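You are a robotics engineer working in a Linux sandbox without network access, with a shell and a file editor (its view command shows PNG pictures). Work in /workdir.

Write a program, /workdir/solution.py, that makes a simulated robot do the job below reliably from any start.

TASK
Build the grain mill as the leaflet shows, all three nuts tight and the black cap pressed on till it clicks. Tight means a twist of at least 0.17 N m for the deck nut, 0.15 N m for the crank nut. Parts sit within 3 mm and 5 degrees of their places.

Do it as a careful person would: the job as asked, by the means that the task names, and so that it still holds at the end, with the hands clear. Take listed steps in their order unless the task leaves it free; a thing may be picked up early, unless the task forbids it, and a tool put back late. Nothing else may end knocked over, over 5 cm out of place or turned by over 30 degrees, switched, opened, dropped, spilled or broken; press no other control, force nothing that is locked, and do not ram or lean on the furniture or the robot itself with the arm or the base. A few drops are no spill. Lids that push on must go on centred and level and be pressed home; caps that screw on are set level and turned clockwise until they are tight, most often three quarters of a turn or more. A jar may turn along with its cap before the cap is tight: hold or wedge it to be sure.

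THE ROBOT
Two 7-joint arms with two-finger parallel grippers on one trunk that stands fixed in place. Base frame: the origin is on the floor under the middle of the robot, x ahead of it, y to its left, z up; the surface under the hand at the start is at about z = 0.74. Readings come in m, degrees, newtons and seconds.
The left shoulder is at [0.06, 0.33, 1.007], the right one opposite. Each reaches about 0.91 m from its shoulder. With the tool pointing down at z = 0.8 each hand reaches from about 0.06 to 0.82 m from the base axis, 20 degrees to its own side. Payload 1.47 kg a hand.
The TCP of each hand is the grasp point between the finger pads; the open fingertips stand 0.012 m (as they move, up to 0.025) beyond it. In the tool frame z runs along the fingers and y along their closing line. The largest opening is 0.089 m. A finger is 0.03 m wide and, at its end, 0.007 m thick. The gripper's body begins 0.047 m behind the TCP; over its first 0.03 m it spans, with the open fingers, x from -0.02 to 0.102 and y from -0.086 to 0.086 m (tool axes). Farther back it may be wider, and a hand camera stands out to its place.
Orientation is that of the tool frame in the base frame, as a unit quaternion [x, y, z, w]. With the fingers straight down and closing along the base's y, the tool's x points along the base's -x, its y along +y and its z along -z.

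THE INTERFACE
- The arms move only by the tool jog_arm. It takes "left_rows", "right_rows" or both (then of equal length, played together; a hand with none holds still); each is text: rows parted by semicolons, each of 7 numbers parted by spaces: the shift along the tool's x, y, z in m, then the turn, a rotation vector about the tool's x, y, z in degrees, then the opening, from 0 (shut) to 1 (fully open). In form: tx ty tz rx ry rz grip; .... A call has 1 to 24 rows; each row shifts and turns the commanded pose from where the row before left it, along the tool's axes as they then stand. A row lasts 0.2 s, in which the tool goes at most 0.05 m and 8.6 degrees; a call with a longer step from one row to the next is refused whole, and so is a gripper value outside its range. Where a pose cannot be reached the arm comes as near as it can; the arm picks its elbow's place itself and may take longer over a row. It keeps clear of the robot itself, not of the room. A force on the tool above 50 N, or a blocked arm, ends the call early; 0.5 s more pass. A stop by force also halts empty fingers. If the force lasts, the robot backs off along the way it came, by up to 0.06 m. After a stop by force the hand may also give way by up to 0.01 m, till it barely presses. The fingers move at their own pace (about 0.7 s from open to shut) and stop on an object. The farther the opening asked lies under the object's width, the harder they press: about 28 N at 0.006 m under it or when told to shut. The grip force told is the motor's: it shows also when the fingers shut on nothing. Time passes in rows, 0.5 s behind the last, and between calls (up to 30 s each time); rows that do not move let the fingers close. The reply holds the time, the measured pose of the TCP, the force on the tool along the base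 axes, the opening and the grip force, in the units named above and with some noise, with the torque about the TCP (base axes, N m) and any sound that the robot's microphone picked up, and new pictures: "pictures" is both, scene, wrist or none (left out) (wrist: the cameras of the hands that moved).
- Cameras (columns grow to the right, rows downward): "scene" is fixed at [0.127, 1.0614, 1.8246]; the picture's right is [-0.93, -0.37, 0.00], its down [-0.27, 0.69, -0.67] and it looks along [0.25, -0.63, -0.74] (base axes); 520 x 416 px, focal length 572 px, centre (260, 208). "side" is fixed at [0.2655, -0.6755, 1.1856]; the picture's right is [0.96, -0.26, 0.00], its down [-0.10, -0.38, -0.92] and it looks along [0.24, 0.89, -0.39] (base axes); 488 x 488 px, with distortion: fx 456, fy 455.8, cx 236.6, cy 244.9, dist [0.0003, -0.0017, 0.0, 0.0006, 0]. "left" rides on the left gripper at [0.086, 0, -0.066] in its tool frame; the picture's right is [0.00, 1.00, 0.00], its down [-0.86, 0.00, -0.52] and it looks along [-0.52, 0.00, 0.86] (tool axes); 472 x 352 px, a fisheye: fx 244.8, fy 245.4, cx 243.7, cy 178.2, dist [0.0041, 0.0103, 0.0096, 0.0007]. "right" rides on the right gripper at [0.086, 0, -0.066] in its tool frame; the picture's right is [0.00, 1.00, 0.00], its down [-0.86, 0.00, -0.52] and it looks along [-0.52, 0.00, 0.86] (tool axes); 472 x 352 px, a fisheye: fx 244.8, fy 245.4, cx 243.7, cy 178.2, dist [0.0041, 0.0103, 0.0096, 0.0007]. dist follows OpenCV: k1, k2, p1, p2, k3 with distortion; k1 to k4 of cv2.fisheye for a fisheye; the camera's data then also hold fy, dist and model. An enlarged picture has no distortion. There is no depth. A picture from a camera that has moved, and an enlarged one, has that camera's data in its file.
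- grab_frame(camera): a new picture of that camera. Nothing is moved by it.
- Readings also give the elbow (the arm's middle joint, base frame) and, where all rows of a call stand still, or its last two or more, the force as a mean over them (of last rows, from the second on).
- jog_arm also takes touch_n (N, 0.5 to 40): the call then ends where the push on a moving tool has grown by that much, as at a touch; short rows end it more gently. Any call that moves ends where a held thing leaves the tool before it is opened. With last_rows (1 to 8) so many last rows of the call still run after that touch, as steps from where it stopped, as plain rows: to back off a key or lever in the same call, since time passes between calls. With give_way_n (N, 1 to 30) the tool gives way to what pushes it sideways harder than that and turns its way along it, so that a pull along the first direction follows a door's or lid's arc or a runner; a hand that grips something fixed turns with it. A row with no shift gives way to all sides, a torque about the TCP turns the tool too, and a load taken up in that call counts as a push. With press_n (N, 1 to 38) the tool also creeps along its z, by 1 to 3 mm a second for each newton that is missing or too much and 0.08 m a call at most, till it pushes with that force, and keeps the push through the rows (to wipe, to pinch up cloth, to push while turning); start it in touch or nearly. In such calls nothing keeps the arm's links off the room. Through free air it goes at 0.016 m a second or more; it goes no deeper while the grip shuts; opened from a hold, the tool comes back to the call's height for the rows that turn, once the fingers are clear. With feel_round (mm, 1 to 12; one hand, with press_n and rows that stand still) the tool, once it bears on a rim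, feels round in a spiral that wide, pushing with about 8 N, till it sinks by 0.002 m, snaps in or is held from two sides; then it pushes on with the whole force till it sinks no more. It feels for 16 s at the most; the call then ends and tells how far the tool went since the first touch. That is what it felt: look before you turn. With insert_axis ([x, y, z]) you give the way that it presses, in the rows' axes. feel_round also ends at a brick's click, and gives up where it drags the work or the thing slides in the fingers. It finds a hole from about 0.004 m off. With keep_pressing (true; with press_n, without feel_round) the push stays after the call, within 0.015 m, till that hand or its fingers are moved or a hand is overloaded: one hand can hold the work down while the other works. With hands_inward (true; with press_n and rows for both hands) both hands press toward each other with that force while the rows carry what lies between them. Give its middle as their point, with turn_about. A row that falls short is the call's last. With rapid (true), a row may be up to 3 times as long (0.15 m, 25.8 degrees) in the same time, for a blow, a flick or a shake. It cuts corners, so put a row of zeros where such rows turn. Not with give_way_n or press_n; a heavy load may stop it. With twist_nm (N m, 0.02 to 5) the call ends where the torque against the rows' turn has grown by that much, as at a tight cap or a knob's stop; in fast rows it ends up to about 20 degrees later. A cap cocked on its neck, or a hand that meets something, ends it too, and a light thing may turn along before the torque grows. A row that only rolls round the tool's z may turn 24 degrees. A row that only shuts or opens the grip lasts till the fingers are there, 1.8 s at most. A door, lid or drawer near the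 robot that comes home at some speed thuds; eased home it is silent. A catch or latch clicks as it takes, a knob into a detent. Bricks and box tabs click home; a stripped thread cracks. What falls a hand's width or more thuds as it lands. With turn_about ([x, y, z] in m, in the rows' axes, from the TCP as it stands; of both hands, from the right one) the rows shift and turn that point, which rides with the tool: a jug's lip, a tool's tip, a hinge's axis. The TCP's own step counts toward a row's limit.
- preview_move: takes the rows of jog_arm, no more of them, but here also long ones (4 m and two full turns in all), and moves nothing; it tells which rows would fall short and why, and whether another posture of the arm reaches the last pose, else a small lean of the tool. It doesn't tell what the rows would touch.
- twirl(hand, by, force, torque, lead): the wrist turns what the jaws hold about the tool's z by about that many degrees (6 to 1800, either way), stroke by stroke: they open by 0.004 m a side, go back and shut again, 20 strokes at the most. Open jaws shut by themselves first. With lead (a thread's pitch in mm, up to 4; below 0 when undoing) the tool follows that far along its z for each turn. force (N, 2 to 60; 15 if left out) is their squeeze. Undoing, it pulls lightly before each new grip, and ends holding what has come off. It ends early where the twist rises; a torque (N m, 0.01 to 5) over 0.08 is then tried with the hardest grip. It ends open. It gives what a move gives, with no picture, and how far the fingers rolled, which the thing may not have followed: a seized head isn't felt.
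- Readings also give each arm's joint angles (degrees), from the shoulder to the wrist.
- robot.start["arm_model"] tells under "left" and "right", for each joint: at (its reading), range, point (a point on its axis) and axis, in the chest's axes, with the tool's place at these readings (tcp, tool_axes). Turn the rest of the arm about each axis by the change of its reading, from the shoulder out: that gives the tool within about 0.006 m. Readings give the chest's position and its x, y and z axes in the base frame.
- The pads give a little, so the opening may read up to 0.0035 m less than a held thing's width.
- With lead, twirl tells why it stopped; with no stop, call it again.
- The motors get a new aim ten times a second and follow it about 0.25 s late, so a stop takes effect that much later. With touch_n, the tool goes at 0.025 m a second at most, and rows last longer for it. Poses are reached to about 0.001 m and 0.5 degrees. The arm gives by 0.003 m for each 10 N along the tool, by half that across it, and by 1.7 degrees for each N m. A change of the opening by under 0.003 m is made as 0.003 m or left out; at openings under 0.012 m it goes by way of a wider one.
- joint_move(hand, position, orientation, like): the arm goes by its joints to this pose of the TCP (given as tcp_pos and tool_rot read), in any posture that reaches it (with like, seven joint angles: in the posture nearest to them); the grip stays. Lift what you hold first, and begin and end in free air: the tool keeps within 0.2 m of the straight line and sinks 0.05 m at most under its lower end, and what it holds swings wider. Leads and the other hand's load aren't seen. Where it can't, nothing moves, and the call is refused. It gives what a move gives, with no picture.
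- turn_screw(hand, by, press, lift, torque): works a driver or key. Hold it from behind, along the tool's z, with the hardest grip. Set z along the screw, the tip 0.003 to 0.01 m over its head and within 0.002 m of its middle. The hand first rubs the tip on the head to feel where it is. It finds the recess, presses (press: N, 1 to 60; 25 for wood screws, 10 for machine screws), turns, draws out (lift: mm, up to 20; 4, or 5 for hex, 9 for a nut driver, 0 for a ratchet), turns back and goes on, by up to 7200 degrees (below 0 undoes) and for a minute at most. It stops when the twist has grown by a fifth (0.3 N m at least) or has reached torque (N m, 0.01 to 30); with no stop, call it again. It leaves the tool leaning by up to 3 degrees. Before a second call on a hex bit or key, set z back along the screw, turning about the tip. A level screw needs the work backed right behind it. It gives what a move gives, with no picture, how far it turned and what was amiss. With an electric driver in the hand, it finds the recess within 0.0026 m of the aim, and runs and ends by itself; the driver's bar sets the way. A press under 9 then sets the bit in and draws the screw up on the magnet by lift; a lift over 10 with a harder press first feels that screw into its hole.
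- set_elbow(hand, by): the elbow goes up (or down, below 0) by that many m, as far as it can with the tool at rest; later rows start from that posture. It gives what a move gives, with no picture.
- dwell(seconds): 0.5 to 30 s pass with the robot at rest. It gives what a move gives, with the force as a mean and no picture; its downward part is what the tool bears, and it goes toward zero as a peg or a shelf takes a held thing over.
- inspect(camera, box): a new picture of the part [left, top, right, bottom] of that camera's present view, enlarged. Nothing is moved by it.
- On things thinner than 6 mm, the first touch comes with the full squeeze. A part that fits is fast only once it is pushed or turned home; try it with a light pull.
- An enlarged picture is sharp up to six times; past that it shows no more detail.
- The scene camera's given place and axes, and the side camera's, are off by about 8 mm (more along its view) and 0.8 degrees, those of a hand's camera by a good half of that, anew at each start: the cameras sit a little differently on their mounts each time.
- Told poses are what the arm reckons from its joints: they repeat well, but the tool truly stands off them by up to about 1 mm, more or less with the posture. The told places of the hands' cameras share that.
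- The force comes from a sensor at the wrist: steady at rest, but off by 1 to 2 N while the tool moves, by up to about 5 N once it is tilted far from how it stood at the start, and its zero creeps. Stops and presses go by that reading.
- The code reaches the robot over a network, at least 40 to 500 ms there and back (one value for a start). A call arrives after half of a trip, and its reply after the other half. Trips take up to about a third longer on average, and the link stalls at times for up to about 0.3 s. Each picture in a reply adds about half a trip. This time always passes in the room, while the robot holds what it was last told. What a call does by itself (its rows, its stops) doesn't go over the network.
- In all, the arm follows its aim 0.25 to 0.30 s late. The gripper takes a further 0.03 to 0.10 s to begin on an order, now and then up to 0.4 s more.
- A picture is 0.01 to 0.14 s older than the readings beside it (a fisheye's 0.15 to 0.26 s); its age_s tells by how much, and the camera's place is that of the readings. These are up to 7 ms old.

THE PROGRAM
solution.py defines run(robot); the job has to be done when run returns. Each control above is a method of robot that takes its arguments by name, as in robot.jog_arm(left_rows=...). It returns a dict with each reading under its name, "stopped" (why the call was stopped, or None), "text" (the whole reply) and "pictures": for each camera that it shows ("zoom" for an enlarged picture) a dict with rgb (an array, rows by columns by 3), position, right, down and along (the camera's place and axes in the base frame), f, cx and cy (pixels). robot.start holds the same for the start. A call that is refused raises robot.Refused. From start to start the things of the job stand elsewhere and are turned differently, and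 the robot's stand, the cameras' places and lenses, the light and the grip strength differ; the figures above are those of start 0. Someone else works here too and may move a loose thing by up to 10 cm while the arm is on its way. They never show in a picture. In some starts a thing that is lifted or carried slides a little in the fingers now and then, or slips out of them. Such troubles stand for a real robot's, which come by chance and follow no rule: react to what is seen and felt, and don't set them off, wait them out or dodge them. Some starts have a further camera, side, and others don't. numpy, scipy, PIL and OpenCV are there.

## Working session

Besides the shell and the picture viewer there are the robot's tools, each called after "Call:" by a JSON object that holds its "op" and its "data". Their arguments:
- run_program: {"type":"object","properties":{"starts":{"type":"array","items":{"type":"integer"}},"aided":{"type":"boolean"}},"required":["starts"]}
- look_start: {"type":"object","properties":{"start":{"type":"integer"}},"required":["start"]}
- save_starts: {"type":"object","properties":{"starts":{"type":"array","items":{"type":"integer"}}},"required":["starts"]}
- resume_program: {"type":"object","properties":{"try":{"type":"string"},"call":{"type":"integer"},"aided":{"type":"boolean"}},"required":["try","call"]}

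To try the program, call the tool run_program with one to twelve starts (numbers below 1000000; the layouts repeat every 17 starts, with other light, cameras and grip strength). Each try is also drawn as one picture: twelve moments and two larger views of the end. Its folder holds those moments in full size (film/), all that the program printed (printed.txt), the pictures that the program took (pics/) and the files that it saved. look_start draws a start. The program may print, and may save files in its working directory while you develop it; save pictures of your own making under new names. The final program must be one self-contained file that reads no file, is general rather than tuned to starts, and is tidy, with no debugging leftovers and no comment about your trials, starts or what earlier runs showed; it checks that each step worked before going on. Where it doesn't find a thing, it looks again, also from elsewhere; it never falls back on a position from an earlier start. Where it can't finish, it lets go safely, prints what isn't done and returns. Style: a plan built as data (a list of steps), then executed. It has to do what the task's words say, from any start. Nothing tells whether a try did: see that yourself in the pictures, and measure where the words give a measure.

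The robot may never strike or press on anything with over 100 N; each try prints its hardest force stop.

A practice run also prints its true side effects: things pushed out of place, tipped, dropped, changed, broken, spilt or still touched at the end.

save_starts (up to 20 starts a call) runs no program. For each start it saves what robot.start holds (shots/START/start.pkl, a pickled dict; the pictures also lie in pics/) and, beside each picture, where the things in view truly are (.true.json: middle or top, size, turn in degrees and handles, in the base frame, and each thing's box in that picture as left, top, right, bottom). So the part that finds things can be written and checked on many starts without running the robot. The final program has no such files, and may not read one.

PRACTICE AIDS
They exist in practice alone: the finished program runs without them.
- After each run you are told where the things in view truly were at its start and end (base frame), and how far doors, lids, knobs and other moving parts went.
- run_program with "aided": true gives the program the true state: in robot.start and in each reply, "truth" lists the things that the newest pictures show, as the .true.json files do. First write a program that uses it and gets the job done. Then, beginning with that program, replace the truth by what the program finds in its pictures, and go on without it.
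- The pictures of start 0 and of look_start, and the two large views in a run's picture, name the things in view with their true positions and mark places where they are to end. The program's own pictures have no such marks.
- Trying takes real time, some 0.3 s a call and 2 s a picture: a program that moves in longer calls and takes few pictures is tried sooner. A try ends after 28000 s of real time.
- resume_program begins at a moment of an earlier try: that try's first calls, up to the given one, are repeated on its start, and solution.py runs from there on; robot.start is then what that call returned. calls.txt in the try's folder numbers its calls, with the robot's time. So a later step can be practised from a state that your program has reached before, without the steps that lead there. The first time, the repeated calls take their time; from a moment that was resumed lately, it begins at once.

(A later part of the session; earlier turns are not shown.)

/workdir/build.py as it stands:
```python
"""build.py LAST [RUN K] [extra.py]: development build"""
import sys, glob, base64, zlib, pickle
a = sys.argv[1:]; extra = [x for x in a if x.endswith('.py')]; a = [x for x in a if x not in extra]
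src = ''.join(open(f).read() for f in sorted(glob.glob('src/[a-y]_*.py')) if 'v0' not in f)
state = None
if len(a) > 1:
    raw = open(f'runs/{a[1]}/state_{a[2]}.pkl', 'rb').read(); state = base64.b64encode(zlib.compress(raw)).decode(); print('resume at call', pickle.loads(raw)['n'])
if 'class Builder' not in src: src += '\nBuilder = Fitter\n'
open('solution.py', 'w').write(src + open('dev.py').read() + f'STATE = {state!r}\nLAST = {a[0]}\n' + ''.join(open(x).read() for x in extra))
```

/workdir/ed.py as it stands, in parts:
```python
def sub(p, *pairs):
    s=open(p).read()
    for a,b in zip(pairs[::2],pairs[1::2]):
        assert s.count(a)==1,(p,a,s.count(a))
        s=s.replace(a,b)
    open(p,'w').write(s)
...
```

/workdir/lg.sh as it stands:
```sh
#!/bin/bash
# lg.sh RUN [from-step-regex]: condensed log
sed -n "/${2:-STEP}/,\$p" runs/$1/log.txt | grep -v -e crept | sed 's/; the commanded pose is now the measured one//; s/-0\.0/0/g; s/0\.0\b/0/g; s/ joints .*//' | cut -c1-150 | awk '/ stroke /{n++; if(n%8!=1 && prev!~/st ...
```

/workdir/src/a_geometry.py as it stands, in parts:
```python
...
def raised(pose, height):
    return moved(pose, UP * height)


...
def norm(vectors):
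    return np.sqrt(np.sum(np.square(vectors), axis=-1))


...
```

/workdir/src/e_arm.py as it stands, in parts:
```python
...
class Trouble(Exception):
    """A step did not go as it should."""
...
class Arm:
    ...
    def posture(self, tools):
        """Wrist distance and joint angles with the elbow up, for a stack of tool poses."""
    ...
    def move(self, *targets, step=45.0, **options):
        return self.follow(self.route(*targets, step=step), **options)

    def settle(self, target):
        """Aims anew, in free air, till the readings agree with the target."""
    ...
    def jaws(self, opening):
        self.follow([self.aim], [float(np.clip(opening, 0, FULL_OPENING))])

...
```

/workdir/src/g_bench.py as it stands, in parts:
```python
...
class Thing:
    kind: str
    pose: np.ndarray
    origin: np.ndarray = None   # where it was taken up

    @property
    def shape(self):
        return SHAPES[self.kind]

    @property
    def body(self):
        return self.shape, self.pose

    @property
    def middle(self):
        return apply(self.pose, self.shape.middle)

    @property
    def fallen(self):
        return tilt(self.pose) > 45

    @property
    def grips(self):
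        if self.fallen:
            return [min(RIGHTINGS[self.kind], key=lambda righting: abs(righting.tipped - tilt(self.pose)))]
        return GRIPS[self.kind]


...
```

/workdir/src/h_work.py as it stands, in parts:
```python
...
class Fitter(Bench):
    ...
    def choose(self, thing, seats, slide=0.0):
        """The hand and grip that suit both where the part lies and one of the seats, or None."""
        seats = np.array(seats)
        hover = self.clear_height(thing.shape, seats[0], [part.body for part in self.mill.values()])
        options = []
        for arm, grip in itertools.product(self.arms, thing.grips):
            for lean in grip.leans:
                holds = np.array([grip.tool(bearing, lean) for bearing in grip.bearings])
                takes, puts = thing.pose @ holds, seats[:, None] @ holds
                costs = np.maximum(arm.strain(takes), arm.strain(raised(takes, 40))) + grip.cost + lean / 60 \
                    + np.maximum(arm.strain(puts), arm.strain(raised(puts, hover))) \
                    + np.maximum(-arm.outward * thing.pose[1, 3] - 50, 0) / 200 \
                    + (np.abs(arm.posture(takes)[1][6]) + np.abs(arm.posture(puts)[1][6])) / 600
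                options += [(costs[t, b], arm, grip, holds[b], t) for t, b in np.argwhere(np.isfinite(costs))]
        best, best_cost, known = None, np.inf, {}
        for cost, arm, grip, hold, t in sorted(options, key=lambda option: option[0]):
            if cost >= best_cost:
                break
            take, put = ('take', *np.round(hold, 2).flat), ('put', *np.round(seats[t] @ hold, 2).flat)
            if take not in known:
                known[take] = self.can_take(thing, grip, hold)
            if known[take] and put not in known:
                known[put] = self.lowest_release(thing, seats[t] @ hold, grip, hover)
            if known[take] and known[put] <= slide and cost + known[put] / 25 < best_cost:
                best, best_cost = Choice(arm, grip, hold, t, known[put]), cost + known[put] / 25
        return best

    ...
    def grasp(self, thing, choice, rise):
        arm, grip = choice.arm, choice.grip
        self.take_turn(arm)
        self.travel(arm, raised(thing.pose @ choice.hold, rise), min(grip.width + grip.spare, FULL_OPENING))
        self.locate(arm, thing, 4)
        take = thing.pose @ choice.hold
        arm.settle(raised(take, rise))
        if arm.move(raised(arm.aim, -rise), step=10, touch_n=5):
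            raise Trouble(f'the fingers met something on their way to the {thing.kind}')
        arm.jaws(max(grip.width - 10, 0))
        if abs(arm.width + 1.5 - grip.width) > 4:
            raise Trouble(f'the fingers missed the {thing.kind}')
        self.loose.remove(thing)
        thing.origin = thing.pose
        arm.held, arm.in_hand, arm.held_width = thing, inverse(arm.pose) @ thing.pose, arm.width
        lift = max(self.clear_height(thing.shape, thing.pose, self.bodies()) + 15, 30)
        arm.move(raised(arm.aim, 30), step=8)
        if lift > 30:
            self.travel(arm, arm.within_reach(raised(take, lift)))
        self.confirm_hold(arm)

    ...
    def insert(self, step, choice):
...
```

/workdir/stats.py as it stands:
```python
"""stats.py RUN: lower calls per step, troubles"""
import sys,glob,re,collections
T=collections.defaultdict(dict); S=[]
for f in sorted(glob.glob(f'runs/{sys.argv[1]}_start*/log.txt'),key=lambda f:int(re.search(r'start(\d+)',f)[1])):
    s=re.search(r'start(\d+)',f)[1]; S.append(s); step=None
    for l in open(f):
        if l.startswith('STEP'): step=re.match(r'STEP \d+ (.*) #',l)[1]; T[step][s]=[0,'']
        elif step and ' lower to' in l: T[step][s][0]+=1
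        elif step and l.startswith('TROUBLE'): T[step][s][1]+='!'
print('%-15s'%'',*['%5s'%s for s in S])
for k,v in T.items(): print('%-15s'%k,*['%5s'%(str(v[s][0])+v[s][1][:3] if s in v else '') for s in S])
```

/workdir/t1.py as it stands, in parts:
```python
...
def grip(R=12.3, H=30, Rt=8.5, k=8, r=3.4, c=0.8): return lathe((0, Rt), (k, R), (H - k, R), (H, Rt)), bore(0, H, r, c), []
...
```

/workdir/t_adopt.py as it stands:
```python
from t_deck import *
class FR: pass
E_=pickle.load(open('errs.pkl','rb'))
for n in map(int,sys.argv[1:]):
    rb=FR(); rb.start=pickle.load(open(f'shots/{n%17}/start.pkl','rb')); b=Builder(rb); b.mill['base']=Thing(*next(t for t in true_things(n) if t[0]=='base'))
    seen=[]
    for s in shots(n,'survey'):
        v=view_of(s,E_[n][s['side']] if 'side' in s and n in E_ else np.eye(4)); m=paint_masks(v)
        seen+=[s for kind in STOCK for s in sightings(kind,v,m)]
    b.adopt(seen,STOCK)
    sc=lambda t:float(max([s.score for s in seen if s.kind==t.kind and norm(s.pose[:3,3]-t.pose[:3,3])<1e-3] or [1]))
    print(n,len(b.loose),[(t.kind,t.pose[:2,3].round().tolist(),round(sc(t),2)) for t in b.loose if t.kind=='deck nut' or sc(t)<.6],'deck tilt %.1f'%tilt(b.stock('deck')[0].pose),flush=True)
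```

```bash
cd /workdir && cat ed.py; cat > /tmp/e.py <<'E'
import sys; sys.path.insert(0,'/workdir')
from ed import *
sub('src/g_bench.py','''    origin: np.ndarray = None   # where it was taken up
''','''    origin: np.ndarray = None   # where it was taken up
    bad_holds: tuple = ()       # poses of the tool, in its frame, in which taking it went wrong
''')
sub('src/h_work.py','''                    + (np.abs(arm.posture(takes)[1][6]) + np.abs(arm.posture(puts)[1][6])) / 600
''','''                    + (np.abs(arm.posture(takes)[1][6]) + np.abs(arm.posture(puts)[1][6])) / 600
                for bad in thing.bad_holds:
                    costs += 2 * (norm(holds[:, :3, 3] - bad[:3, 3]) < 25) * (np.abs(holds[:, :3, 1] @ bad[:3, 1]) > 0.9)
''')
sub('src/h_work.py','''        arm.settle(raised(take, rise))
        if arm.move(raised(arm.aim, -rise), step=10, touch_n=5):
            raise Trouble(f'the fingers met something on their way to the {thing.kind}')
        arm.jaws(max(grip.width - 10, 0))
        if abs(arm.width + 1.5 - grip.width) > 4:
            raise Trouble(f'the fingers missed the {thing.kind}')
''','''        arm.settle(raised(take, rise))
        blocked = arm.move(raised(arm.aim, -rise), step=10, touch_n=5)
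        if not blocked:
            arm.jaws(max(grip.width - 10, 0))
        if blocked or abs(arm.width + 1.5 - grip.width) > 4:
            thing.bad_holds += (choice.hold,)
            raise Trouble(f'the fingers {"met something on their way to" if blocked else "missed"} the {thing.kind}')
''')
E
python /tmp/e.py; sed -i "s/E_\[n\]\[s\['side'\]\] if 'side' in s and n in E_ else np.eye(4)/E_[n,s['hand']]/" t_adopt.py; (timeout 550 python t_adopt.py 8 0 1 3 4 > a.txt 2>&1 &  timeout 550 python t_adopt.py 5 6 7 15 16 > b.txt 2>&1; wait); cat a.txt b.txt
```

```text
def sub(p, *pairs):
    s=open(p).read()
    for a,b in zip(pairs[::2],pairs[1::2]):
        assert s.count(a)==1,(p,a,s.count(a))
        s=s.replace(a,b)
    open(p,'w').write(s)
def between(p, a, b, new):
    s=open(p).read(); i=s.index(a); j=s.index(b,i) if b else len(s)
    open(p,'w').write(s[:i]+new+s[j:])
8 19 [('deck nut', [700.0, 204.0], 0.86), ('stand', [724.0, -103.0], 0.52)] deck tilt 6.7
0 20 [('deck nut', [506.0, 172.0], 0.9), ('deck nut', [425.0, 96.0], 0.9)] deck tilt 6.3
1 20 [('deck nut', [689.0, 124.0], 0.8), ('deck nut', [773.0, 404.0], 0.79), ('stand', [736.0, -136.0], 0.56)] deck tilt 1.2
3 20 [('deck nut', [463.0, 169.0], 0.92), ('deck nut', [325.0, 164.0], 0.82), ('drawer', [688.0, 286.0], 0.56)] deck tilt 4.4
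4 20 [('deck nut', [475.0, -142.0], 0.95), ('deck nut', [489.0, 414.0], 0.85), ('drawer', [677.0, 218.0], 0.6)] deck tilt 1.7
5 20 [('deck nut', [512.0, 149.0], 0.86), ('deck nut', [445.0, 225.0], 0.81)] deck tilt 8.3
6 20 [('deck nut', [416.0, 197.0], 0.87), ('deck nut', [363.0, 245.0], 0.85)] deck tilt 1.5
7 20 [('deck nut', [453.0, 116.0], 0.85), ('deck nut', [711.0, 176.0], 0.78), ('stand', [728.0, -100.0], 0.53)] deck tilt 1.4
15 20 [('deck nut', [498.0, 144.0], 0.94), ('deck nut', [414.0, 176.0], 0.92), ('crank', [375.0, -179.0], 0.6), ('drawer', [718.0, 285.0], 0.57)] deck tilt 6.9
16 20 [('deck nut', [417.0, 41.0], 0.87), ('deck nut', [447.0, -5.0], 0.84)] deck tilt 0.9
```

```bash
cd /workdir && python build.py 19 && python -c "import ast;ast.parse(open('solution.py').read())"
```

```text
(no output)
```

Call:
{"op": "run_program", "data": {"starts": [0,1,2,5,7,8,11,12,13,14,15,16], "aided": true}}

```text
start 0: the program ran to its end; ended at 1277 s after 788 calls; force stops 0; side effects: none; picture: runs/042_start0/film.png
truly, at the start (base frame, m): mill base middle [0.616, 0.151, 0.798], turned -87.0 degrees; notched side panel middle [0.671, 0.506, 0.783], turned -103.0 degrees; plain back panel middle [0.706, 0.497, 0.783], turned -103.0 degrees; notched side panel middle [0.741, 0.489, 0.783], turned -103.0 degrees; meal drawer middle [0.607, 0.352, 0.776], turned -90.0 degrees; spindle bridge middle [0.431, 0.245, 0.75], turned 53.0 degrees; square spindle middle [0.666, 0.027, 0.806], turned -73.0 degrees; gap ring middle [0.563, -0.106, 0.743], turned 7.0 degrees; cone burr middle [0.431, -0.184, 0.75], turned 45.0 degrees; bearing sleeve middle [0.658, -0.203, 0.765], turned -119.0 degrees; mill deck middle [0.482, 0.528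, 0.754], turned 148.0 degrees; ring burr middle [0.575, 0.008, 0.753], turned 25.0 degrees; copper hopper middle [0.702, -0.088, 0.762], turned -90.0 degrees; mill crank middle [0.558, -0.166, 0.766], turned 24.0 degrees; crank grip middle [0.462, -0.007, 0.755], turned -6.0 degrees; deck nut middle [0.506, 0.171, 0.746], turned -40.0 degrees
truly, at the end (base frame, m): mill base middle [0.616, 0.151, 0.798], turned -87.0 degrees; notched side panel middle [0.615, 0.199, 0.795], turned -177.0 degrees; plain back panel middle [0.665, 0.152, 0.795], turned 93.0 degrees; notched side panel middle [0.619, 0.103, 0.795], turned -177.0 degrees; meal drawer middle [0.604, 0.15, 0.794], turned -87.0 degrees; spindle bridge middle [0.617, 0.152, 0.803], turned -87.0 degrees; square spindle middle [0.617, 0.15, 0.857], turned -91.0 degrees; gap ring middle [0.617, 0.152, 0.82], turned 164.0 degrees; cone burr middle [0.617, 0.151, 0.834], turned 94.0 degrees; bearing sleeve middle [0.617, 0.149, 0.87], turned -24.0 degrees; mill deck middle [0.616, 0.15, 0.839], turned -88.0 degrees; ring burr middle [0.617, 0.149, 0.84], turned 58.0 degrees; copper hopper middle [0.617, 0.149, 0.869], turned -90.0 degrees; mill crank middle [0.62, 0.112, 0.919], turned -85.0 degrees; crank grip middle [0.624, 0.075, 0.919], turned 10.0 degrees; deck nut middle [0.667, 0.105, 0.851], turned -50.0 degrees
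fit the ring burr: the ring burr is no longer where it was

start 1: the program ran to its end; ended at 803 s after 405 calls; force stops 0; side effects: none; picture: runs/042_start1/film.png
truly, at the start (base frame, m): mill base middle [0.605, -0.032, 0.798], turned -4.0 degrees; notched side panel middle [0.637, 0.358, 0.783], turned -80.0 degrees; plain back panel middle [0.673, 0.364, 0.783], turned -80.0 degrees; notched side panel middle [0.708, 0.37, 0.783], turned -80.0 degrees; meal drawer middle [0.63, 0.237, 0.776], turned -11.0 degrees; spindle bridge middle [0.407, 0.094, 0.75], turned 137.0 degrees; square spindle middle [0.737, -0.138, 0.806], turned -73.0 degrees; gap ring middle [0.468, -0.053, 0.743], turned 95.0 degrees; cone burr middle [0.365, -0.241, 0.75], turned 157.0 degrees; bearing sleeve middle [0.548, 0.159, 0.765], turned -174.0 degrees; mill deck middle [0.394, 0.248, 0.746], turned 2.0 degrees; ring burr middle [0.62, -0.29, 0.753], turned 9.0 degrees; copper hopper middle [0.748, -0.255, 0.762], turned -180.0 degrees; mill crank middle [0.618, -0.153, 0.766], turned 4.0 degrees; crank grip middle [0.529, -0.164, 0.755], turned 8.0 degrees; deck nut middle [0.689, 0.125, 0.746], turned 89.0 degrees
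truly, at the end (base frame, m): mill base middle [0.605, -0.032, 0.798], turned -4.0 degrees; notched side panel middle [0.557, -0.03, 0.795], turned -94.0 degrees; plain back panel middle [0.608, 0.016, 0.795], turned -4.0 degrees; notched side panel middle [0.653, -0.036, 0.795], turned -94.0 degrees; meal drawer middle [0.605, -0.047, 0.794], turned -4.0 degrees; spindle bridge middle [0.606, -0.033, 0.803], turned 176.0 degrees; square spindle middle [0.606, -0.033, 0.857], turned -93.0 degrees; gap ring middle [0.606, -0.034, 0.82], turned 103.0 degrees; cone burr middle [0.606, -0.034, 0.834], turned 177.0 degrees; bearing sleeve middle [0.548, 0.159, 0.765], turned -174.0 degrees; mill deck middle [0.394, 0.248, 0.746], turned 2.0 degrees; ring burr middle [0.62, -0.29, 0.753], turned 9.0 degrees; copper hopper middle [0.748, -0.255, 0.762], turned -180.0 degrees; mill crank middle [0.618, -0.153, 0.766], turned 4.0 degrees; crank grip middle [0.529, -0.164, 0.755], turned 8.0 degrees; deck nut middle [0.689, 0.125, 0.746], turned 89.0 degrees
fit the deck: no hand can take the deck to its place
fit the deck: no hand can take the deck to its place
fit the deck: no hand can take the deck to its place
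fit the deck: no hand can take the deck to its place
fit the deck: no hand can take the deck to its place
fit the deck: no hand can take the deck to its place
fit the deck: no hand can take the deck to its place
FAILED AssertionError('gave up')

start 2: the program ran to its end; ended at 1642 s after 822 calls; force stops 0; side effects: none; picture: runs/042_start2/film.png
truly, at the start (base frame, m): mill base middle [0.609, -0.057, 0.798], turned -86.0 degrees; notched side panel middle [0.732, 0.278, 0.783], turned -116.0 degrees; plain back panel middle [0.765, 0.262, 0.783], turned -116.0 degrees; notched side panel middle [0.797, 0.247, 0.783], turned -116.0 degrees; meal drawer middle [0.395, 0.012, 0.776], turned -169.0 degrees; spindle bridge middle [0.595, 0.119, 0.75], turned 151.0 degrees; square spindle middle [0.678, -0.194, 0.806], turned -80.0 degrees; gap ring middle [0.574, -0.343, 0.743], turned 102.0 degrees; cone burr middle [0.377, -0.108, 0.75], turned 161.0 degrees; bearing sleeve middle [0.33, -0.082, 0.765], turned 2.0 degrees; mill deck middle [0.422, 0.2, 0.754], turned 31.0 degrees; ring burr middle [0.476, -0.167, 0.753], turned -96.0 degrees; copper hopper middle [0.677, -0.305, 0.762], turned -163.0 degrees; mill crank middle [0.546, -0.261, 0.766], turned 73.0 degrees; crank grip middle [0.573, -0.46, 0.755], turned 59.0 degrees; deck nut middle [0.541, -0.184, 0.746], turned 67.0 degrees
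truly, at the end (base frame, m): mill base middle [0.609, -0.057, 0.798], turned -86.0 degrees; notched side panel middle [0.605, -0.009, 0.795], turned -176.0 degrees; plain back panel middle [0.657, -0.054, 0.795], turned 94.0 degrees; notched side panel middle [0.611, -0.105, 0.795], turned -176.0 degrees; meal drawer middle [0.596, -0.058, 0.794], turned -86.0 degrees; spindle bridge middle [0.608, -0.057, 0.803], turned 94.0 degrees; square spindle middle [0.608, -0.058, 0.857], turned 89.0 degrees; gap ring middle [0.607, -0.058, 0.82], turned -78.0 degrees; cone burr middle [0.608, -0.057, 0.834], turned -90.0 degrees; bearing sleeve middle [0.609, -0.058, 0.87], turned 167.0 degrees; mill deck middle [0.608, -0.058, 0.839], turned -86.0 degrees; ring burr middle [0.609, -0.057, 0.84], turned -92.0 degrees; copper hopper middle [0.609, -0.057, 0.869], turned -88.0 degrees; mill crank middle [0.613, -0.093, 0.92], turned -84.0 degrees; crank grip middle [0.617, -0.13, 0.921], turned -144.0 degrees; deck nut middle [0.558, -0.012, 0.851], turned 129.0 degrees

start 5: the program ran to its end; ended at 1680 s after 906 calls; force stops 0; side effects: none; picture: runs/042_start5/film.png
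truly, at the start (base frame, m): mill base middle [0.591, 0.039, 0.798], turned -91.0 degrees; notched side panel middle [0.684, 0.351, 0.783], turned -97.0 degrees; plain back panel middle [0.719, 0.347, 0.783], turned -97.0 degrees; notched side panel middle [0.755, 0.343, 0.783], turned -97.0 degrees; meal drawer middle [0.577, 0.24, 0.776], turned -60.0 degrees; spindle bridge middle [0.433, 0.104, 0.75], turned -105.0 degrees; square spindle middle [0.716, -0.075, 0.806], turned -118.0 degrees; gap ring middle [0.735, 0.158, 0.743], turned 33.0 degrees; cone burr middle [0.396, -0.041, 0.75], turned 111.0 degrees; bearing sleeve middle [0.599, -0.119, 0.765], turned 113.0 degrees; mill deck middle [0.506, 0.427, 0.754], turned -80.0 degrees; ring burr middle [0.397, -0.12, 0.753], turned -151.0 degrees; copper hopper middle [0.761, -0.285, 0.762], turned -46.0 degrees; mill crank middle [0.582, -0.288, 0.766], turned -177.0 degrees; crank grip middle [0.472, -0.09, 0.755], turned 28.0 degrees; deck nut middle [0.445, 0.224, 0.746], turned 72.0 degrees
truly, at the end (base frame, m): mill base middle [0.591, 0.039, 0.798], turned -91.0 degrees; notched side panel middle [0.592, 0.087, 0.795], turned 179.0 degrees; plain back panel middle [0.639, 0.038, 0.795], turned 88.0 degrees; notched side panel middle [0.59, -0.009, 0.795], turned 179.0 degrees; meal drawer middle [0.578, 0.038, 0.794], turned -91.0 degrees; spindle bridge middle [0.591, 0.04, 0.803], turned -91.0 degrees; square spindle middle [0.591, 0.037, 0.857], turned 173.0 degrees; gap ring middle [0.591, 0.039, 0.82], turned 133.0 degrees; cone burr middle [0.592, 0.039, 0.834], turned 173.0 degrees; bearing sleeve middle [0.591, 0.037, 0.87], turned 136.0 degrees; mill deck middle [0.591, 0.038,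 0.839], turned 89.0 degrees; ring burr middle [0.591, 0.037, 0.84], turned -153.0 degrees; copper hopper middle [0.591, 0.037, 0.869], turned 95.0 degrees; mill crank middle [0.591, 0.0, 0.919], turned -91.0 degrees; crank grip middle [0.59, -0.037, 0.918], turned -133.0 degrees; deck nut middle [0.544, 0.088, 0.851], turned 39.0 degrees
fit the cone burr: the cone burr slipped out of the fingers
fit the crank: the crank slipped out of the fingers
fit the crank grip: the crank grip is not where it should be

start 7: the program ran to its end; ended at 609 s after 342 calls; force stops 0; side effects: none; picture: runs/042_start7/film.png
truly, at the start (base frame, m): mill base middle [0.59, 0.062, 0.798], turned -5.0 degrees; notched side panel middle [0.707, 0.355, 0.783], turned -64.0 degrees; plain back panel middle [0.74, 0.371, 0.783], turned -64.0 degrees; notched side panel middle [0.772, 0.387, 0.783], turned -64.0 degrees; meal drawer middle [0.631, 0.258, 0.776], turned -91.0 degrees; spindle bridge middle [0.368, 0.135, 0.75], turned -51.0 degrees; square spindle middle [0.725, -0.098, 0.806], turned -105.0 degrees; gap ring middle [0.657, -0.106, 0.743], turned 150.0 degrees; cone burr middle [0.594, -0.264, 0.75], turned 39.0 degrees; bearing sleeve middle [0.576, -0.075, 0.765], turned 151.0 degrees; mill deck middle [0.467, 0.353, 0.758], turned 84.0 degrees; ring burr middle [0.39, 0.015, 0.753], turned 142.0 degrees; copper hopper middle [0.687, -0.23, 0.762], turned 91.0 degrees; mill crank middle [0.562, -0.124, 0.766], turned -169.0 degrees; crank grip middle [0.728, -0.037, 0.755], turned -75.0 degrees; deck nut middle [0.453, 0.117, 0.746], turned 11.0 degrees
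truly, at the end (base frame, m): mill base middle [0.59, 0.062, 0.798], turned -5.0 degrees; notched side panel middle [0.707, 0.355, 0.783], turned -64.0 degrees; plain back panel middle [0.603, 0.065, 0.762], turned -11.0 degrees; notched side panel middle [0.771, 0.387, 0.783], turned -63.0 degrees; meal drawer middle [0.631, 0.258, 0.776], turned -91.0 degrees; spindle bridge middle [0.368, 0.135, 0.75], turned -51.0 degrees; square spindle middle [0.725, -0.098, 0.806], turned -105.0 degrees; gap ring middle [0.657, -0.106, 0.743], turned 150.0 degrees; cone burr middle [0.594, -0.264, 0.75], turned 39.0 degrees; bearing sleeve middle [0.576, -0.075, 0.765], turned 151.0 degrees; mill deck middle [0.467, 0.353, 0.758], turned 84.0 degrees; ring burr middle [0.39, 0.015, 0.753], turned 142.0 degrees; copper hopper middle [0.687, -0.23, 0.762], turned 91.0 degrees; mill crank middle [0.562, -0.124, 0.766], turned -169.0 degrees; crank grip middle [0.728, -0.037, 0.755], turned -75.0 degrees; deck nut middle [0.453, 0.117, 0.746], turned 11.0 degrees
fit the back panel: the back panel does not go in
fit the back panel: the back panel does not go in
fit the back panel: the back panel does not go in
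fit the back panel: the plain panel slipped out of the fingers
fit the back panel: the plain panel is no longer where it was
fit the back panel: the plain panel is no longer where it was
fit the back panel: the plain panel is no longer where it was
FAILED AssertionError('gave up')

start 8: the program ran to its end; ended at 1487 s after 860 calls; force stops 0; side effects: none; picture: runs/042_start8/film.png
truly, at the start (base frame, m): mill base middle [0.599, 0.032, 0.798], turned -87.0 degrees; notched side panel middle [0.671, 0.361, 0.783], turned -80.0 degrees; plain back panel middle [0.707, 0.368, 0.783], turned -80.0 degrees; notched side panel middle [0.742, 0.374, 0.783], turned -80.0 degrees; meal drawer middle [0.417, 0.117, 0.776], turned 58.0 degrees; spindle bridge middle [0.383, -0.078, 0.75], turned 112.0 degrees; square spindle middle [0.72, -0.101, 0.806], turned -69.0 degrees; gap ring middle [0.487, -0.016, 0.743], turned -125.0 degrees; cone burr middle [0.395, -0.23, 0.75], turned -101.0 degrees; bearing sleeve middle [0.717, -0.001, 0.765], turned -76.0 degrees; mill deck middle [0.427, 0.275, 0.753], turned -172.0 degrees; ring burr middle [0.566, -0.124, 0.753], turned -120.0 degrees; copper hopper middle [0.699, -0.228, 0.762], turned 80.0 degrees; mill crank middle [0.529, -0.299, 0.766], turned -104.0 degrees; crank grip middle [0.482, -0.161, 0.755], turned 54.0 degrees; deck nut middle [0.701, 0.205, 0.746], turned 116.0 degrees
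truly, at the end (base frame, m): mill base middle [0.599, 0.032, 0.798], turned -87.0 degrees; notched side panel middle [0.597, 0.08, 0.795], turned 3.0 degrees; plain back panel middle [0.647, 0.034, 0.795], turned -87.0 degrees; notched side panel middle [0.602, -0.016, 0.795], turned 3.0 degrees; meal drawer middle [0.586, 0.031, 0.794], turned -87.0 degrees; spindle bridge middle [0.6, 0.033, 0.803], turned 93.0 degrees; square spindle middle [0.6, 0.031, 0.857], turned -93.0 degrees; gap ring middle [0.601, 0.032, 0.82], turned 18.0 degrees; cone burr middle [0.6, 0.032, 0.834], turned -95.0 degrees; bearing sleeve middle [0.6, 0.031, 0.87], turned -76.0 degrees; mill deck middle [0.599, 0.031, 0.839], turned 93.0 degrees; ring burr middle [0.6, 0.032, 0.84], turned -103.0 degrees; copper hopper middle [0.6, 0.031, 0.869], turned 99.0 degrees; mill crank middle [0.603, -0.006, 0.919], turned -87.0 degrees; crank grip middle [0.605, -0.043, 0.919], turned 53.0 degrees; deck nut middle [0.649, -0.014, 0.851], turned 41.0 degrees
fit the left panel: the left panel is not all the way down
fit the drawer: the drawer is no longer where it was
fit the cone burr: the cone burr slipped out of the fingers
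fit the front deck nut: the deck nut slipped out of the fingers

start 11: the program ran to its end; ended at 833 s after 402 calls; force stops 0; side effects: none; picture: runs/042_start11/film.png
truly, at the start (base frame, m): mill base middle [0.629, 0.124, 0.798], turned -179.0 degrees; notched side panel middle [0.704, 0.435, 0.783], turned -88.0 degrees; plain back panel middle [0.74, 0.436, 0.783], turned -88.0 degrees; notched side panel middle [0.776, 0.437, 0.783], turned -88.0 degrees; meal drawer middle [0.623, 0.272, 0.776], turned -72.0 degrees; spindle bridge middle [0.411, 0.247, 0.75], turned 178.0 degrees; square spindle middle [0.624, 0.004, 0.806], turned -82.0 degrees; gap ring middle [0.426, 0.135, 0.743], turned -77.0 degrees; cone burr middle [0.49, 0.193, 0.75], turned 97.0 degrees; bearing sleeve middle [0.47, 0.104, 0.765], turned -103.0 degrees; mill deck middle [0.562, 0.448, 0.758], turned -123.0 degrees; ring burr middle [0.474, 0.038, 0.753], turned -108.0 degrees; copper hopper middle [0.528, -0.12, 0.762], turned -20.0 degrees; mill crank middle [0.538, -0.281, 0.766], turned 39.0 degrees; crank grip middle [0.667, -0.139, 0.755], turned 21.0 degrees; deck nut middle [0.377, 0.191, 0.746], turned 83.0 degrees
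truly, at the end (base frame, m): mill base middle [0.629, 0.124, 0.798], turned -179.0 degrees; notched side panel middle [0.678, 0.125, 0.795], turned 91.0 degrees; plain back panel middle [0.63, 0.076, 0.795], turned -179.0 degrees; notched side panel middle [0.581, 0.122, 0.795], turned -89.0 degrees; meal drawer middle [0.63, 0.139, 0.794], turned -179.0 degrees; spindle bridge middle [0.63, 0.124, 0.803], turned -179.0 degrees; square spindle middle [0.63, 0.124, 0.857], turned -89.0 degrees; gap ring middle [0.63, 0.124, 0.82], turned 74.0 degrees; cone burr middle [0.49, 0.193, 0.75], turned 97.0 degrees; bearing sleeve middle [0.47, 0.104, 0.765], turned -103.0 degrees; mill deck middle [0.562, 0.448, 0.758], turned -123.0 degrees; ring burr middle [0.474, 0.038, 0.753], turned -108.0 degrees; copper hopper middle [0.528, -0.12, 0.762], turned -20.0 degrees; mill crank middle [0.538, -0.281, 0.766], turned 39.0 degrees; crank grip middle [0.667, -0.139, 0.755], turned 21.0 degrees; deck nut middle [0.377, 0.191, 0.746], turned 83.0 degrees
fit the drawer: the drawer is no longer where it was
fit the cone burr: no hand can take the cone burr to its place
fit the cone burr: no hand can take the cone burr to its place
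fit the cone burr: no hand can take the cone burr to its place
fit the cone burr: no hand can take the cone burr to its place
fit the cone burr: no hand can take the cone burr to its place
fit the cone burr: no hand can take the cone burr to its place
fit the cone burr: no hand can take the cone burr to its place
FAILED AssertionError('gave up')

start 12: the program ran to its end; ended at 1316 s after 802 calls; force stops 0; side effects: none; picture: runs/042_start12/film.png
truly, at the start (base frame, m): mill base middle [0.621, 0.039, 0.798], turned -85.0 degrees; notched side panel middle [0.658, 0.362, 0.783], turned -106.0 degrees; plain back panel middle [0.692, 0.353, 0.783], turned -106.0 degrees; notched side panel middle [0.727, 0.343, 0.783], turned -106.0 degrees; meal drawer middle [0.667, 0.206, 0.776], turned 30.0 degrees; spindle bridge middle [0.529, 0.222, 0.75], turned -78.0 degrees; square spindle middle [0.668, -0.115, 0.806], turned -85.0 degrees; gap ring middle [0.737, -0.041, 0.743], turned 50.0 degrees; cone burr middle [0.428, -0.295, 0.75], turned -165.0 degrees; bearing sleeve middle [0.507, -0.157, 0.765], turned -75.0 degrees; mill deck middle [0.41, 0.223, 0.746], turned -88.0 degrees; ring burr middle [0.532, -0.224, 0.753], turned 143.0 degrees; copper hopper middle [0.684, -0.249, 0.762], turned 107.0 degrees; mill crank middle [0.391, 0.046, 0.766], turned -34.0 degrees; crank grip middle [0.474, -0.026, 0.755], turned 93.0 degrees; deck nut middle [0.477, 0.128, 0.746], turned 144.0 degrees
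truly, at the end (base frame, m): mill base middle [0.621, 0.039, 0.798], turned -85.0 degrees; notched side panel middle [0.618, 0.087, 0.795], turned -175.0 degrees; plain back panel middle [0.669, 0.043, 0.795], turned 95.0 degrees; notched side panel middle [0.625, -0.009, 0.795], turned -175.0 degrees; meal drawer middle [0.608, 0.037, 0.794], turned -85.0 degrees; spindle bridge middle [0.622, 0.04, 0.803], turned -85.0 degrees; square spindle middle [0.622, 0.038, 0.857], turned -92.0 degrees; gap ring middle [0.622, 0.039, 0.82], turned -45.0 degrees; cone burr middle [0.622, 0.039, 0.834], turned 180.0 degrees; bearing sleeve middle [0.622, 0.038, 0.87], turned -144.0 degrees; mill deck middle [0.621, 0.039, 0.839], turned 95.0 degrees; ring burr middle [0.621, 0.038, 0.84], turned 162.0 degrees; copper hopper middle [0.622, 0.038, 0.869], turned 98.0 degrees; mill crank middle [0.624, 0.001, 0.92], turned -86.0 degrees; crank grip middle [0.628, -0.036, 0.919], turned 68.0 degrees; deck nut middle [0.673, -0.005, 0.851], turned -133.0 degrees

start 13: the program ran to its end; ended at 1271 s after 773 calls; force stops 0; side effects: none; picture: runs/042_start13/film.png
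truly, at the start (base frame, m): mill base middle [0.663, 0.154, 0.798], turned -89.0 degrees; notched side panel middle [0.731, 0.444, 0.783], turned -97.0 degrees; plain back panel middle [0.767, 0.44, 0.783], turned -97.0 degrees; notched side panel middle [0.803, 0.436, 0.783], turned -97.0 degrees; meal drawer middle [0.631, 0.331, 0.776], turned -39.0 degrees; spindle bridge middle [0.812, 0.562, 0.75], turned -116.0 degrees; square spindle middle [0.636, -0.046, 0.806], turned -93.0 degrees; gap ring middle [0.445, -0.081, 0.743], turned -5.0 degrees; cone burr middle [0.56, -0.121, 0.75], turned -113.0 degrees; bearing sleeve middle [0.501, 0.024, 0.765], turned 171.0 degrees; mill deck middle [0.482, 0.571, 0.752], turned -134.0 degrees; ring burr middle [0.558, -0.191, 0.753], turned 6.0 degrees; copper hopper middle [0.778, -0.155, 0.762], turned -115.0 degrees; mill crank middle [0.382, -0.121, 0.766], turned -104.0 degrees; crank grip middle [0.473, 0.341, 0.755], turned -78.0 degrees; deck nut middle [0.545, 0.181, 0.746], turned -102.0 degrees
truly, at the end (base frame, m): mill base middle [0.663, 0.154, 0.798], turned -89.0 degrees; notched side panel middle [0.663, 0.202, 0.795], turned -179.0 degrees; plain back panel middle [0.711, 0.154, 0.795], turned 91.0 degrees; notched side panel middle [0.664, 0.106, 0.795], turned -179.0 degrees; meal drawer middle [0.65, 0.154, 0.794], turned -90.0 degrees; spindle bridge middle [0.664, 0.155, 0.803], turned 91.0 degrees; square spindle middle [0.663, 0.153, 0.857], turned -93.0 degrees; gap ring middle [0.663, 0.155, 0.82], turned 38.0 degrees; cone burr middle [0.663, 0.154, 0.834], turned -94.0 degrees; bearing sleeve middle [0.664, 0.152, 0.87], turned -157.0 degrees; mill deck middle [0.663, 0.153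, 0.839], turned 91.0 degrees; ring burr middle [0.664, 0.153, 0.84], turned -24.0 degrees; copper hopper middle [0.664, 0.152, 0.869], turned -90.0 degrees; mill crank middle [0.665, 0.116, 0.919], turned -87.0 degrees; crank grip middle [0.667, 0.079, 0.919], turned -99.0 degrees; deck nut middle [0.712, 0.107, 0.851], turned -173.0 degrees

start 14: the program ran to its end; ended at 549 s after 313 calls; force stops 0; side effects: none; picture: runs/042_start14/film.png
truly, at the start (base frame, m): mill base middle [0.621, 0.152, 0.798], turned -92.0 degrees; notched side panel middle [0.746, 0.474, 0.783], turned -110.0 degrees; plain back panel middle [0.78, 0.462, 0.783], turned -110.0 degrees; notched side panel middle [0.814, 0.449, 0.783], turned -110.0 degrees; meal drawer middle [0.666, 0.316, 0.776], turned 127.0 degrees; spindle bridge middle [0.566, 0.312, 0.75], turned -91.0 degrees; square spindle middle [0.715, 0.012, 0.806], turned -69.0 degrees; gap ring middle [0.5, 0.178, 0.743], turned -19.0 degrees; cone burr middle [0.43, 0.112, 0.75], turned -23.0 degrees; bearing sleeve middle [0.442, -0.11, 0.765], turned -38.0 degrees; mill deck middle [0.405, 0.38, 0.746], turned -28.0 degrees; ring burr middle [0.625, -0.02, 0.753], turned 150.0 degrees; copper hopper middle [0.696, -0.131, 0.762], turned -94.0 degrees; mill crank middle [0.583, -0.138, 0.766], turned -135.0 degrees; crank grip middle [0.42, 0.025, 0.755], turned 122.0 degrees; deck nut middle [0.506, 0.06, 0.746], turned 172.0 degrees
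truly, at the end (base frame, m): mill base middle [0.621, 0.152, 0.798], turned -92.0 degrees; notched side panel middle [0.745, 0.475, 0.783], turned -110.0 degrees; plain back panel middle [0.752, 0.388, 0.78], turned -109.0 degrees; notched side panel middle [0.813, 0.449, 0.783], turned -110.0 degrees; meal drawer middle [0.666, 0.316, 0.776], turned 127.0 degrees; spindle bridge middle [0.566, 0.312, 0.75], turned -91.0 degrees; square spindle middle [0.715, 0.012, 0.806], turned -69.0 degrees; gap ring middle [0.5, 0.178, 0.743], turned -19.0 degrees; cone burr middle [0.43, 0.112, 0.75], turned -23.0 degrees; bearing sleeve middle [0.442, -0.11, 0.765], turned -38.0 degrees; mill deck middle [0.405, 0.38, 0.746], turned -28.0 degrees; ring burr middle [0.625, -0.02, 0.753], turned 150.0 degrees; copper hopper middle [0.696, -0.131, 0.762], turned -94.0 degrees; mill crank middle [0.583, -0.138, 0.766], turned -135.0 degrees; crank grip middle [0.42, 0.025, 0.755], turned 122.0 degrees; deck nut middle [0.506, 0.06, 0.746], turned 172.0 degrees
fit the back panel: the back panel does not go in
fit the back panel: the fingers missed the plain panel
fit the back panel: the fingers missed the plain panel
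fit the back panel: the plain panel is no longer where it was
fit the back panel: the fingers missed the plain panel
fit the back panel: the fingers missed the plain panel
fit the back panel: the plain panel is no longer where it was
FAILED AssertionError('gave up')

start 15: the program ran to its end; ended at 1510 s after 787 calls; force stops 0; side effects: none; picture: runs/042_start15/film.png
truly, at the start (base frame, m): mill base middle [0.646, 0.096, 0.798], turned -90.0 degrees; notched side panel middle [0.711, 0.441, 0.783], turned -123.0 degrees; plain back panel middle [0.742, 0.421, 0.783], turned -123.0 degrees; notched side panel middle [0.772, 0.401, 0.783], turned -123.0 degrees; meal drawer middle [0.718, 0.286, 0.776], turned -2.0 degrees; spindle bridge middle [0.544, 0.257, 0.75], turned -84.0 degrees; square spindle middle [0.771, 0.022, 0.806], turned -89.0 degrees; gap ring middle [0.753, 0.182, 0.743], turned -85.0 degrees; cone burr middle [0.515, -0.163, 0.75], turned 94.0 degrees; bearing sleeve middle [0.714, -0.024, 0.765], turned -12.0 degrees; mill deck middle [0.524, 0.415, 0.756], turned 143.0 degrees; ring burr middle [0.44, 0.008, 0.753], turned 97.0 degrees; copper hopper middle [0.78, -0.165, 0.762], turned 24.0 degrees; mill crank middle [0.407, -0.188, 0.766], turned -15.0 degrees; crank grip middle [0.538, -0.009, 0.755], turned 3.0 degrees; deck nut middle [0.499, 0.145, 0.746], turned -88.0 degrees
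truly, at the end (base frame, m): mill base middle [0.646, 0.096, 0.798], turned -90.0 degrees; notched side panel middle [0.645, 0.144, 0.795], turned -180.0 degrees; plain back panel middle [0.694, 0.096, 0.795], turned 90.0 degrees; notched side panel middle [0.646, 0.048, 0.795], turned -180.0 degrees; meal drawer middle [0.632, 0.095, 0.794], turned -90.0 degrees; spindle bridge middle [0.646, 0.097, 0.803], turned -89.0 degrees; square spindle middle [0.646, 0.095, 0.857], turned 174.0 degrees; gap ring middle [0.646, 0.096, 0.82], turned -88.0 degrees; cone burr middle [0.646, 0.096, 0.834], turned 174.0 degrees; bearing sleeve middle [0.646, 0.095, 0.87], turned -48.0 degrees; mill deck middle [0.645, 0.095, 0.839], turned -90.0 degrees; ring burr middle [0.646, 0.095, 0.84], turned 127.0 degrees; copper hopper middle [0.646, 0.094, 0.869], turned 90.0 degrees; mill crank middle [0.646, 0.057, 0.919], turned -89.0 degrees; crank grip middle [0.647, 0.02, 0.919], turned 61.0 degrees; deck nut middle [0.694, 0.048, 0.851], turned -14.0 degrees

start 16: the program ran to its end; ended at 1299 s after 810 calls; force stops 0; side effects: none; picture: runs/042_start16/film.png
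truly, at the start (base frame, m): mill base middle [0.62, 0.006, 0.798], turned -88.0 degrees; notched side panel middle [0.653, 0.303, 0.783], turned -95.0 degrees; plain back panel middle [0.689, 0.299, 0.783], turned -95.0 degrees; notched side panel middle [0.725, 0.296, 0.783], turned -95.0 degrees; meal drawer middle [0.659, 0.168, 0.776], turned -30.0 degrees; spindle bridge middle [0.586, 0.429, 0.75], turned -168.0 degrees; square spindle middle [0.694, -0.152, 0.806], turned -93.0 degrees; gap ring middle [0.67, -0.214, 0.743], turned 49.0 degrees; cone burr middle [0.535, -0.256, 0.75], turned -55.0 degrees; bearing sleeve middle [0.497, -0.138, 0.765], turned -124.0 degrees; mill deck middle [0.434, 0.351, 0.758], turned 88.0 degrees; ring burr middle [0.799, -0.282, 0.753], turned -1.0 degrees; copper hopper middle [0.54, -0.363, 0.762], turned -177.0 degrees; mill crank middle [0.386, -0.172, 0.766], turned 39.0 degrees; crank grip middle [0.683, -0.313, 0.755], turned 109.0 degrees; deck nut middle [0.417, 0.041, 0.746], turned 160.0 degrees
truly, at the end (base frame, m): mill base middle [0.62, 0.006, 0.798], turned -88.0 degrees; notched side panel middle [0.619, 0.054, 0.795], turned -178.0 degrees; plain back panel middle [0.667, 0.007, 0.795], turned 92.0 degrees; notched side panel middle [0.621, -0.043, 0.795], turned -178.0 degrees; meal drawer middle [0.606, 0.005, 0.794], turned -89.0 degrees; spindle bridge middle [0.62, 0.007, 0.803], turned 91.0 degrees; square spindle middle [0.62, 0.005, 0.857], turned -95.0 degrees; gap ring middle [0.62, 0.006, 0.82], turned 88.0 degrees; cone burr middle [0.62, 0.006, 0.834], turned -94.0 degrees; bearing sleeve middle [0.62, 0.004, 0.87], turned -117.0 degrees; mill deck middle [0.619, 0.005, 0.839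], turned -89.0 degrees; ring burr middle [0.62, 0.005, 0.84], turned 31.0 degrees; copper hopper middle [0.62, 0.004, 0.869], turned -85.0 degrees; mill crank middle [0.621, -0.033, 0.919], turned -88.0 degrees; crank grip middle [0.622, -0.07, 0.919], turned 124.0 degrees; deck nut middle [0.57, 0.052, 0.851], turned 128.0 degrees
fit the left panel: the notched panel slipped out of the fingers
fit the deck: the deck slipped out of the fingers
fit the ring burr: the ring burr is no longer where it was
```

```bash
cd /workdir; python stats.py 042; grep -h YAWS runs/042_start*/log.txt | cut -c1-150; ./lg.sh 042_start14 "STEP 0" | head -50
```

```text
  YAWS forked square spindle -83.0 cone burr 101.0 copper hopper -88.0 mill crank -81.0
  YAWS tight square spindle -93.0 cone burr 92.0 copper hopper -90.0 mill crank -86.0
  YAWS forked square spindle -90.0 cone burr -178.0 copper hopper 95.0 mill crank -90.0
  YAWS tight square spindle -100.0 cone burr 171.0 copper hopper 97.0 mill crank -94.0
  YAWS forked square spindle -93.0 cone burr -94.0 copper hopper -89.0 mill crank -94.0
  YAWS tight square spindle -109.0 cone burr -109.0 copper hopper -91.0 mill crank -103.0
  YAWS forked square spindle -180.0 cone burr -179.0 copper hopper 90.0 mill crank -92.0
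  YAWS tight square spindle 166.0 cone burr 166.0 copper hopper 90.0 mill crank -97.0
  YAWS forked square spindle -90.0 cone burr -90.0 copper hopper -88.0 mill crank -91.0
  YAWS tight square spindle -100.0 cone burr -100.0 copper hopper -87.0 mill crank -94.0
  YAWS forked square spindle -86.0 cone burr 94.0 copper hopper -86.0 mill crank 93.0
  YAWS tight square spindle -97.0 cone burr 84.0 copper hopper -87.0 mill crank 90.0
  YAWS forked square spindle 178.0 cone burr 178.0 copper hopper 90.0 mill crank -91.0
  YAWS tight square spindle 167.0 cone burr 166.0 copper hopper 93.0 mill crank -97.0
  YAWS forked square spindle -86.0 cone burr -87.0 copper hopper 93.0 mill crank -84.0
  YAWS tight square spindle -93.0 cone burr -95.0 copper hopper 97.0 mill crank -87.0
STEP 0 back panel #83 cpu 27
  #87 look l plain panel sup 0.71 len 258 d [-1.6 -0.3 0.6 0.4 0.9 0]
  choose left w 7.80 lean 30 bearing 70 slide 0 at <779.3 462.0 746.4|69.7 0.8>
  #90 look l plain panel sup 0.71 len 195 d [0.3 0.3 0.2 0 -0.2 0.1]
  #90 settle n 0 was [0.1 0.4 0.2 0.2 0.2 0.1] is [0.1 0.4 0.2 0.2 0.2 0.1]
  #92 jaws 0 -> 8.0 F [-0.2 0.5 -0.2]
  #96 look l plain panel* sup 0.66 len 324 d [1.2 3.5 -6.7 3.1 -0.8 0.4]
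  #100 look l base sup 0.69 len 2289 d [0.1 0.2 -0.3 -0.1 -0.1 0.1]
  #103 look l plain panel* sup 0.66 len 321 d [-0.1 0.1 3.3 0.1 0.1 -0.2]
  #104 settle n 0 was [0.2 0 -0.2 0 0 -0.2] is [0.2 0 -0.2 0 0 -0.2]
  #105 lower to -6.00 at [-0.1 0.5 69.8] F [-0.1 0 0.6] True
  #106 lower to -6.00 at [0.2 0.5 69.5] F [-0.1 -0.1 0.6] True
  #108 look l plain panel* sup 0.69 len 324 d [0.1 -0.3 -2.0 -0.3 0 -0.1]
  #109 lower to -6.00 at [-0.4 0 67.3] F [-0.1 -0.1 0.4] True
  #110 lower to -6.00 at [-0.5 0.3 67.2] F [-0.3 -0.1 0.8] True
  #111 lower to -6.00 at [0.2 0 67.6] F [0 -0.2 0.8] True
  #112 lower to -6.00 at [-0.5 -0.5 67.4] F [0 -0.2 0.5] True
  #113 lower to -6.00 at [0.1 0.6 66.7] F [0.1 0 0.2] True
  #114 lower to -6.00 at [-0.9 0 67.1] F [-0.1 -0.1 0.3] True
  #115 lower to -6.00 at [-0.1 -1.3 67.0] F [0 -0.3 0.8] True
  #117 look l plain panel* sup 0.69 len 337 d [-1.2 -0.1 2.3 0.1 0.9 0]
  #118 lower to -6.00 at [0.9 0 69.1] F [-2.3 -0.5 0.8] True
  #119 lower to -6.00 at [-1.8 0.6 69.0] F [-0.3 -0.3 0.9] True
  #120 lower to -6.00 at [0.5 0.6 68.7] F [-0.1 0.3 0.3] True
  #121 lower to -6.00 at [-0.8 -0.7 68.7] F [-0.1 -0.4 0.6] True
  #122 lower to -6.00 at [0.6 -0.5 68.5] F [0.1 -0.2 0.2] True
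  #123 lower to -6.00 at [0 1.8 69.1] F [-0.5 0.1 0.7] True
  #125 look l plain panel* sup 0.69 len 339 d [0.7 -0.2 1.0 -0.1 -0.5 0.1]
  #126 lower to -6.00 at [-1.0 -1.3 67.7] F [0.1 -0.2 -0.2] True
  #127 lower to -6.00 at [-0.5 -0.3 65.9] F [0 -0.6 -0.4] True
  #128 lower to -6.00 at [-0.5 -0.5 63.5] F [-0.2 -0.5 -0.3] True
  #129 lower to -6.00 at [-0.5 -0.8 61.8] F [0 -0.1 -0.2] True
  #130 lower to -6.00 at [-0.7 -0.6 59.7] F [0.3 0 -0.3] True
  #131 lower to -6.00 at [-0.6 -0.5 58.0] F [0.5 -0.2 -0.4] True
  #132 lower to -6.00 at [-0.5 -0.4 56.5] F [0.7 -0.1 0.1] True
  #133 lower to -6.00 at [-0.6 -0.6 55.0] F [0.4 0 0] True
  #134 lower to -6.00 at [-0.7 -0.6 54.4] F [0.1 -0.5 1.0] True
  #136 look l plain panel* sup 0.68 len 301 d [0.1 -0.1 -7.9 -0.1 -0.2 0.3]
  #137 lower to -6.00 at [0.5 -0.8 46.3] F [-0.4 -0.8 0.3] True
  #138 lower to -6.00 at [0.2 -0.7 46.3] F [-0.2 -0.7 0.5] True
  #139 lower to -6.00 at [-1.0 -0.1 46.5] F [-0.5 -0.8 0.7] True
  #140 lower to -6.00 at [-1.1 -0.7 46.6] F [-0.2 -0.6 0.1] True
  #141 lower to -6.00 at [0.7 0.1 45.9] F [-0.6 -0.5 0.4] True
  #142 lower to -6.00 at [-1.2 -0.3 46.7] F [-0.1 -1.6 0.8] True
  #143 lower to -6.00 at [0.4 -0.6 46.0] F [0.2 -1.6 1.2] True
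  #145 look l plain panel* sup 0.64 len 312 d [0.1 0.2 -1.6 0.3 0 0.1]
  #146 lower to -6.00 at [-1.2 -0.1 45.0] F [-0.4 -0.5 0.5] True
  #147 lower to -6.00 at [-0.1 -0.7 45.1] F [-0.1 -1.4 0.9] True
  #148 lower to -6.00 at [-0.4 -0.3 44.7] F [-0.4 -1.0 0.4] True
  #149 lower to -6.00 at [-2.0 0.4 45.6] F [-0.1 -1.0 0.9] TrueTraceback (most recent call last):
  File "/workdir/stats.py", line 7, in <module>
    if l.startswith('STEP'): step=re.match(r'STEP \d+ (.*) #',l)[1]; T[step][s]=[0,'']
                                  ~~~~~~~~~~~~~~~~~~~~~~~~~~~~~~^^^
TypeError: 'NoneType' object is not subscriptable
```

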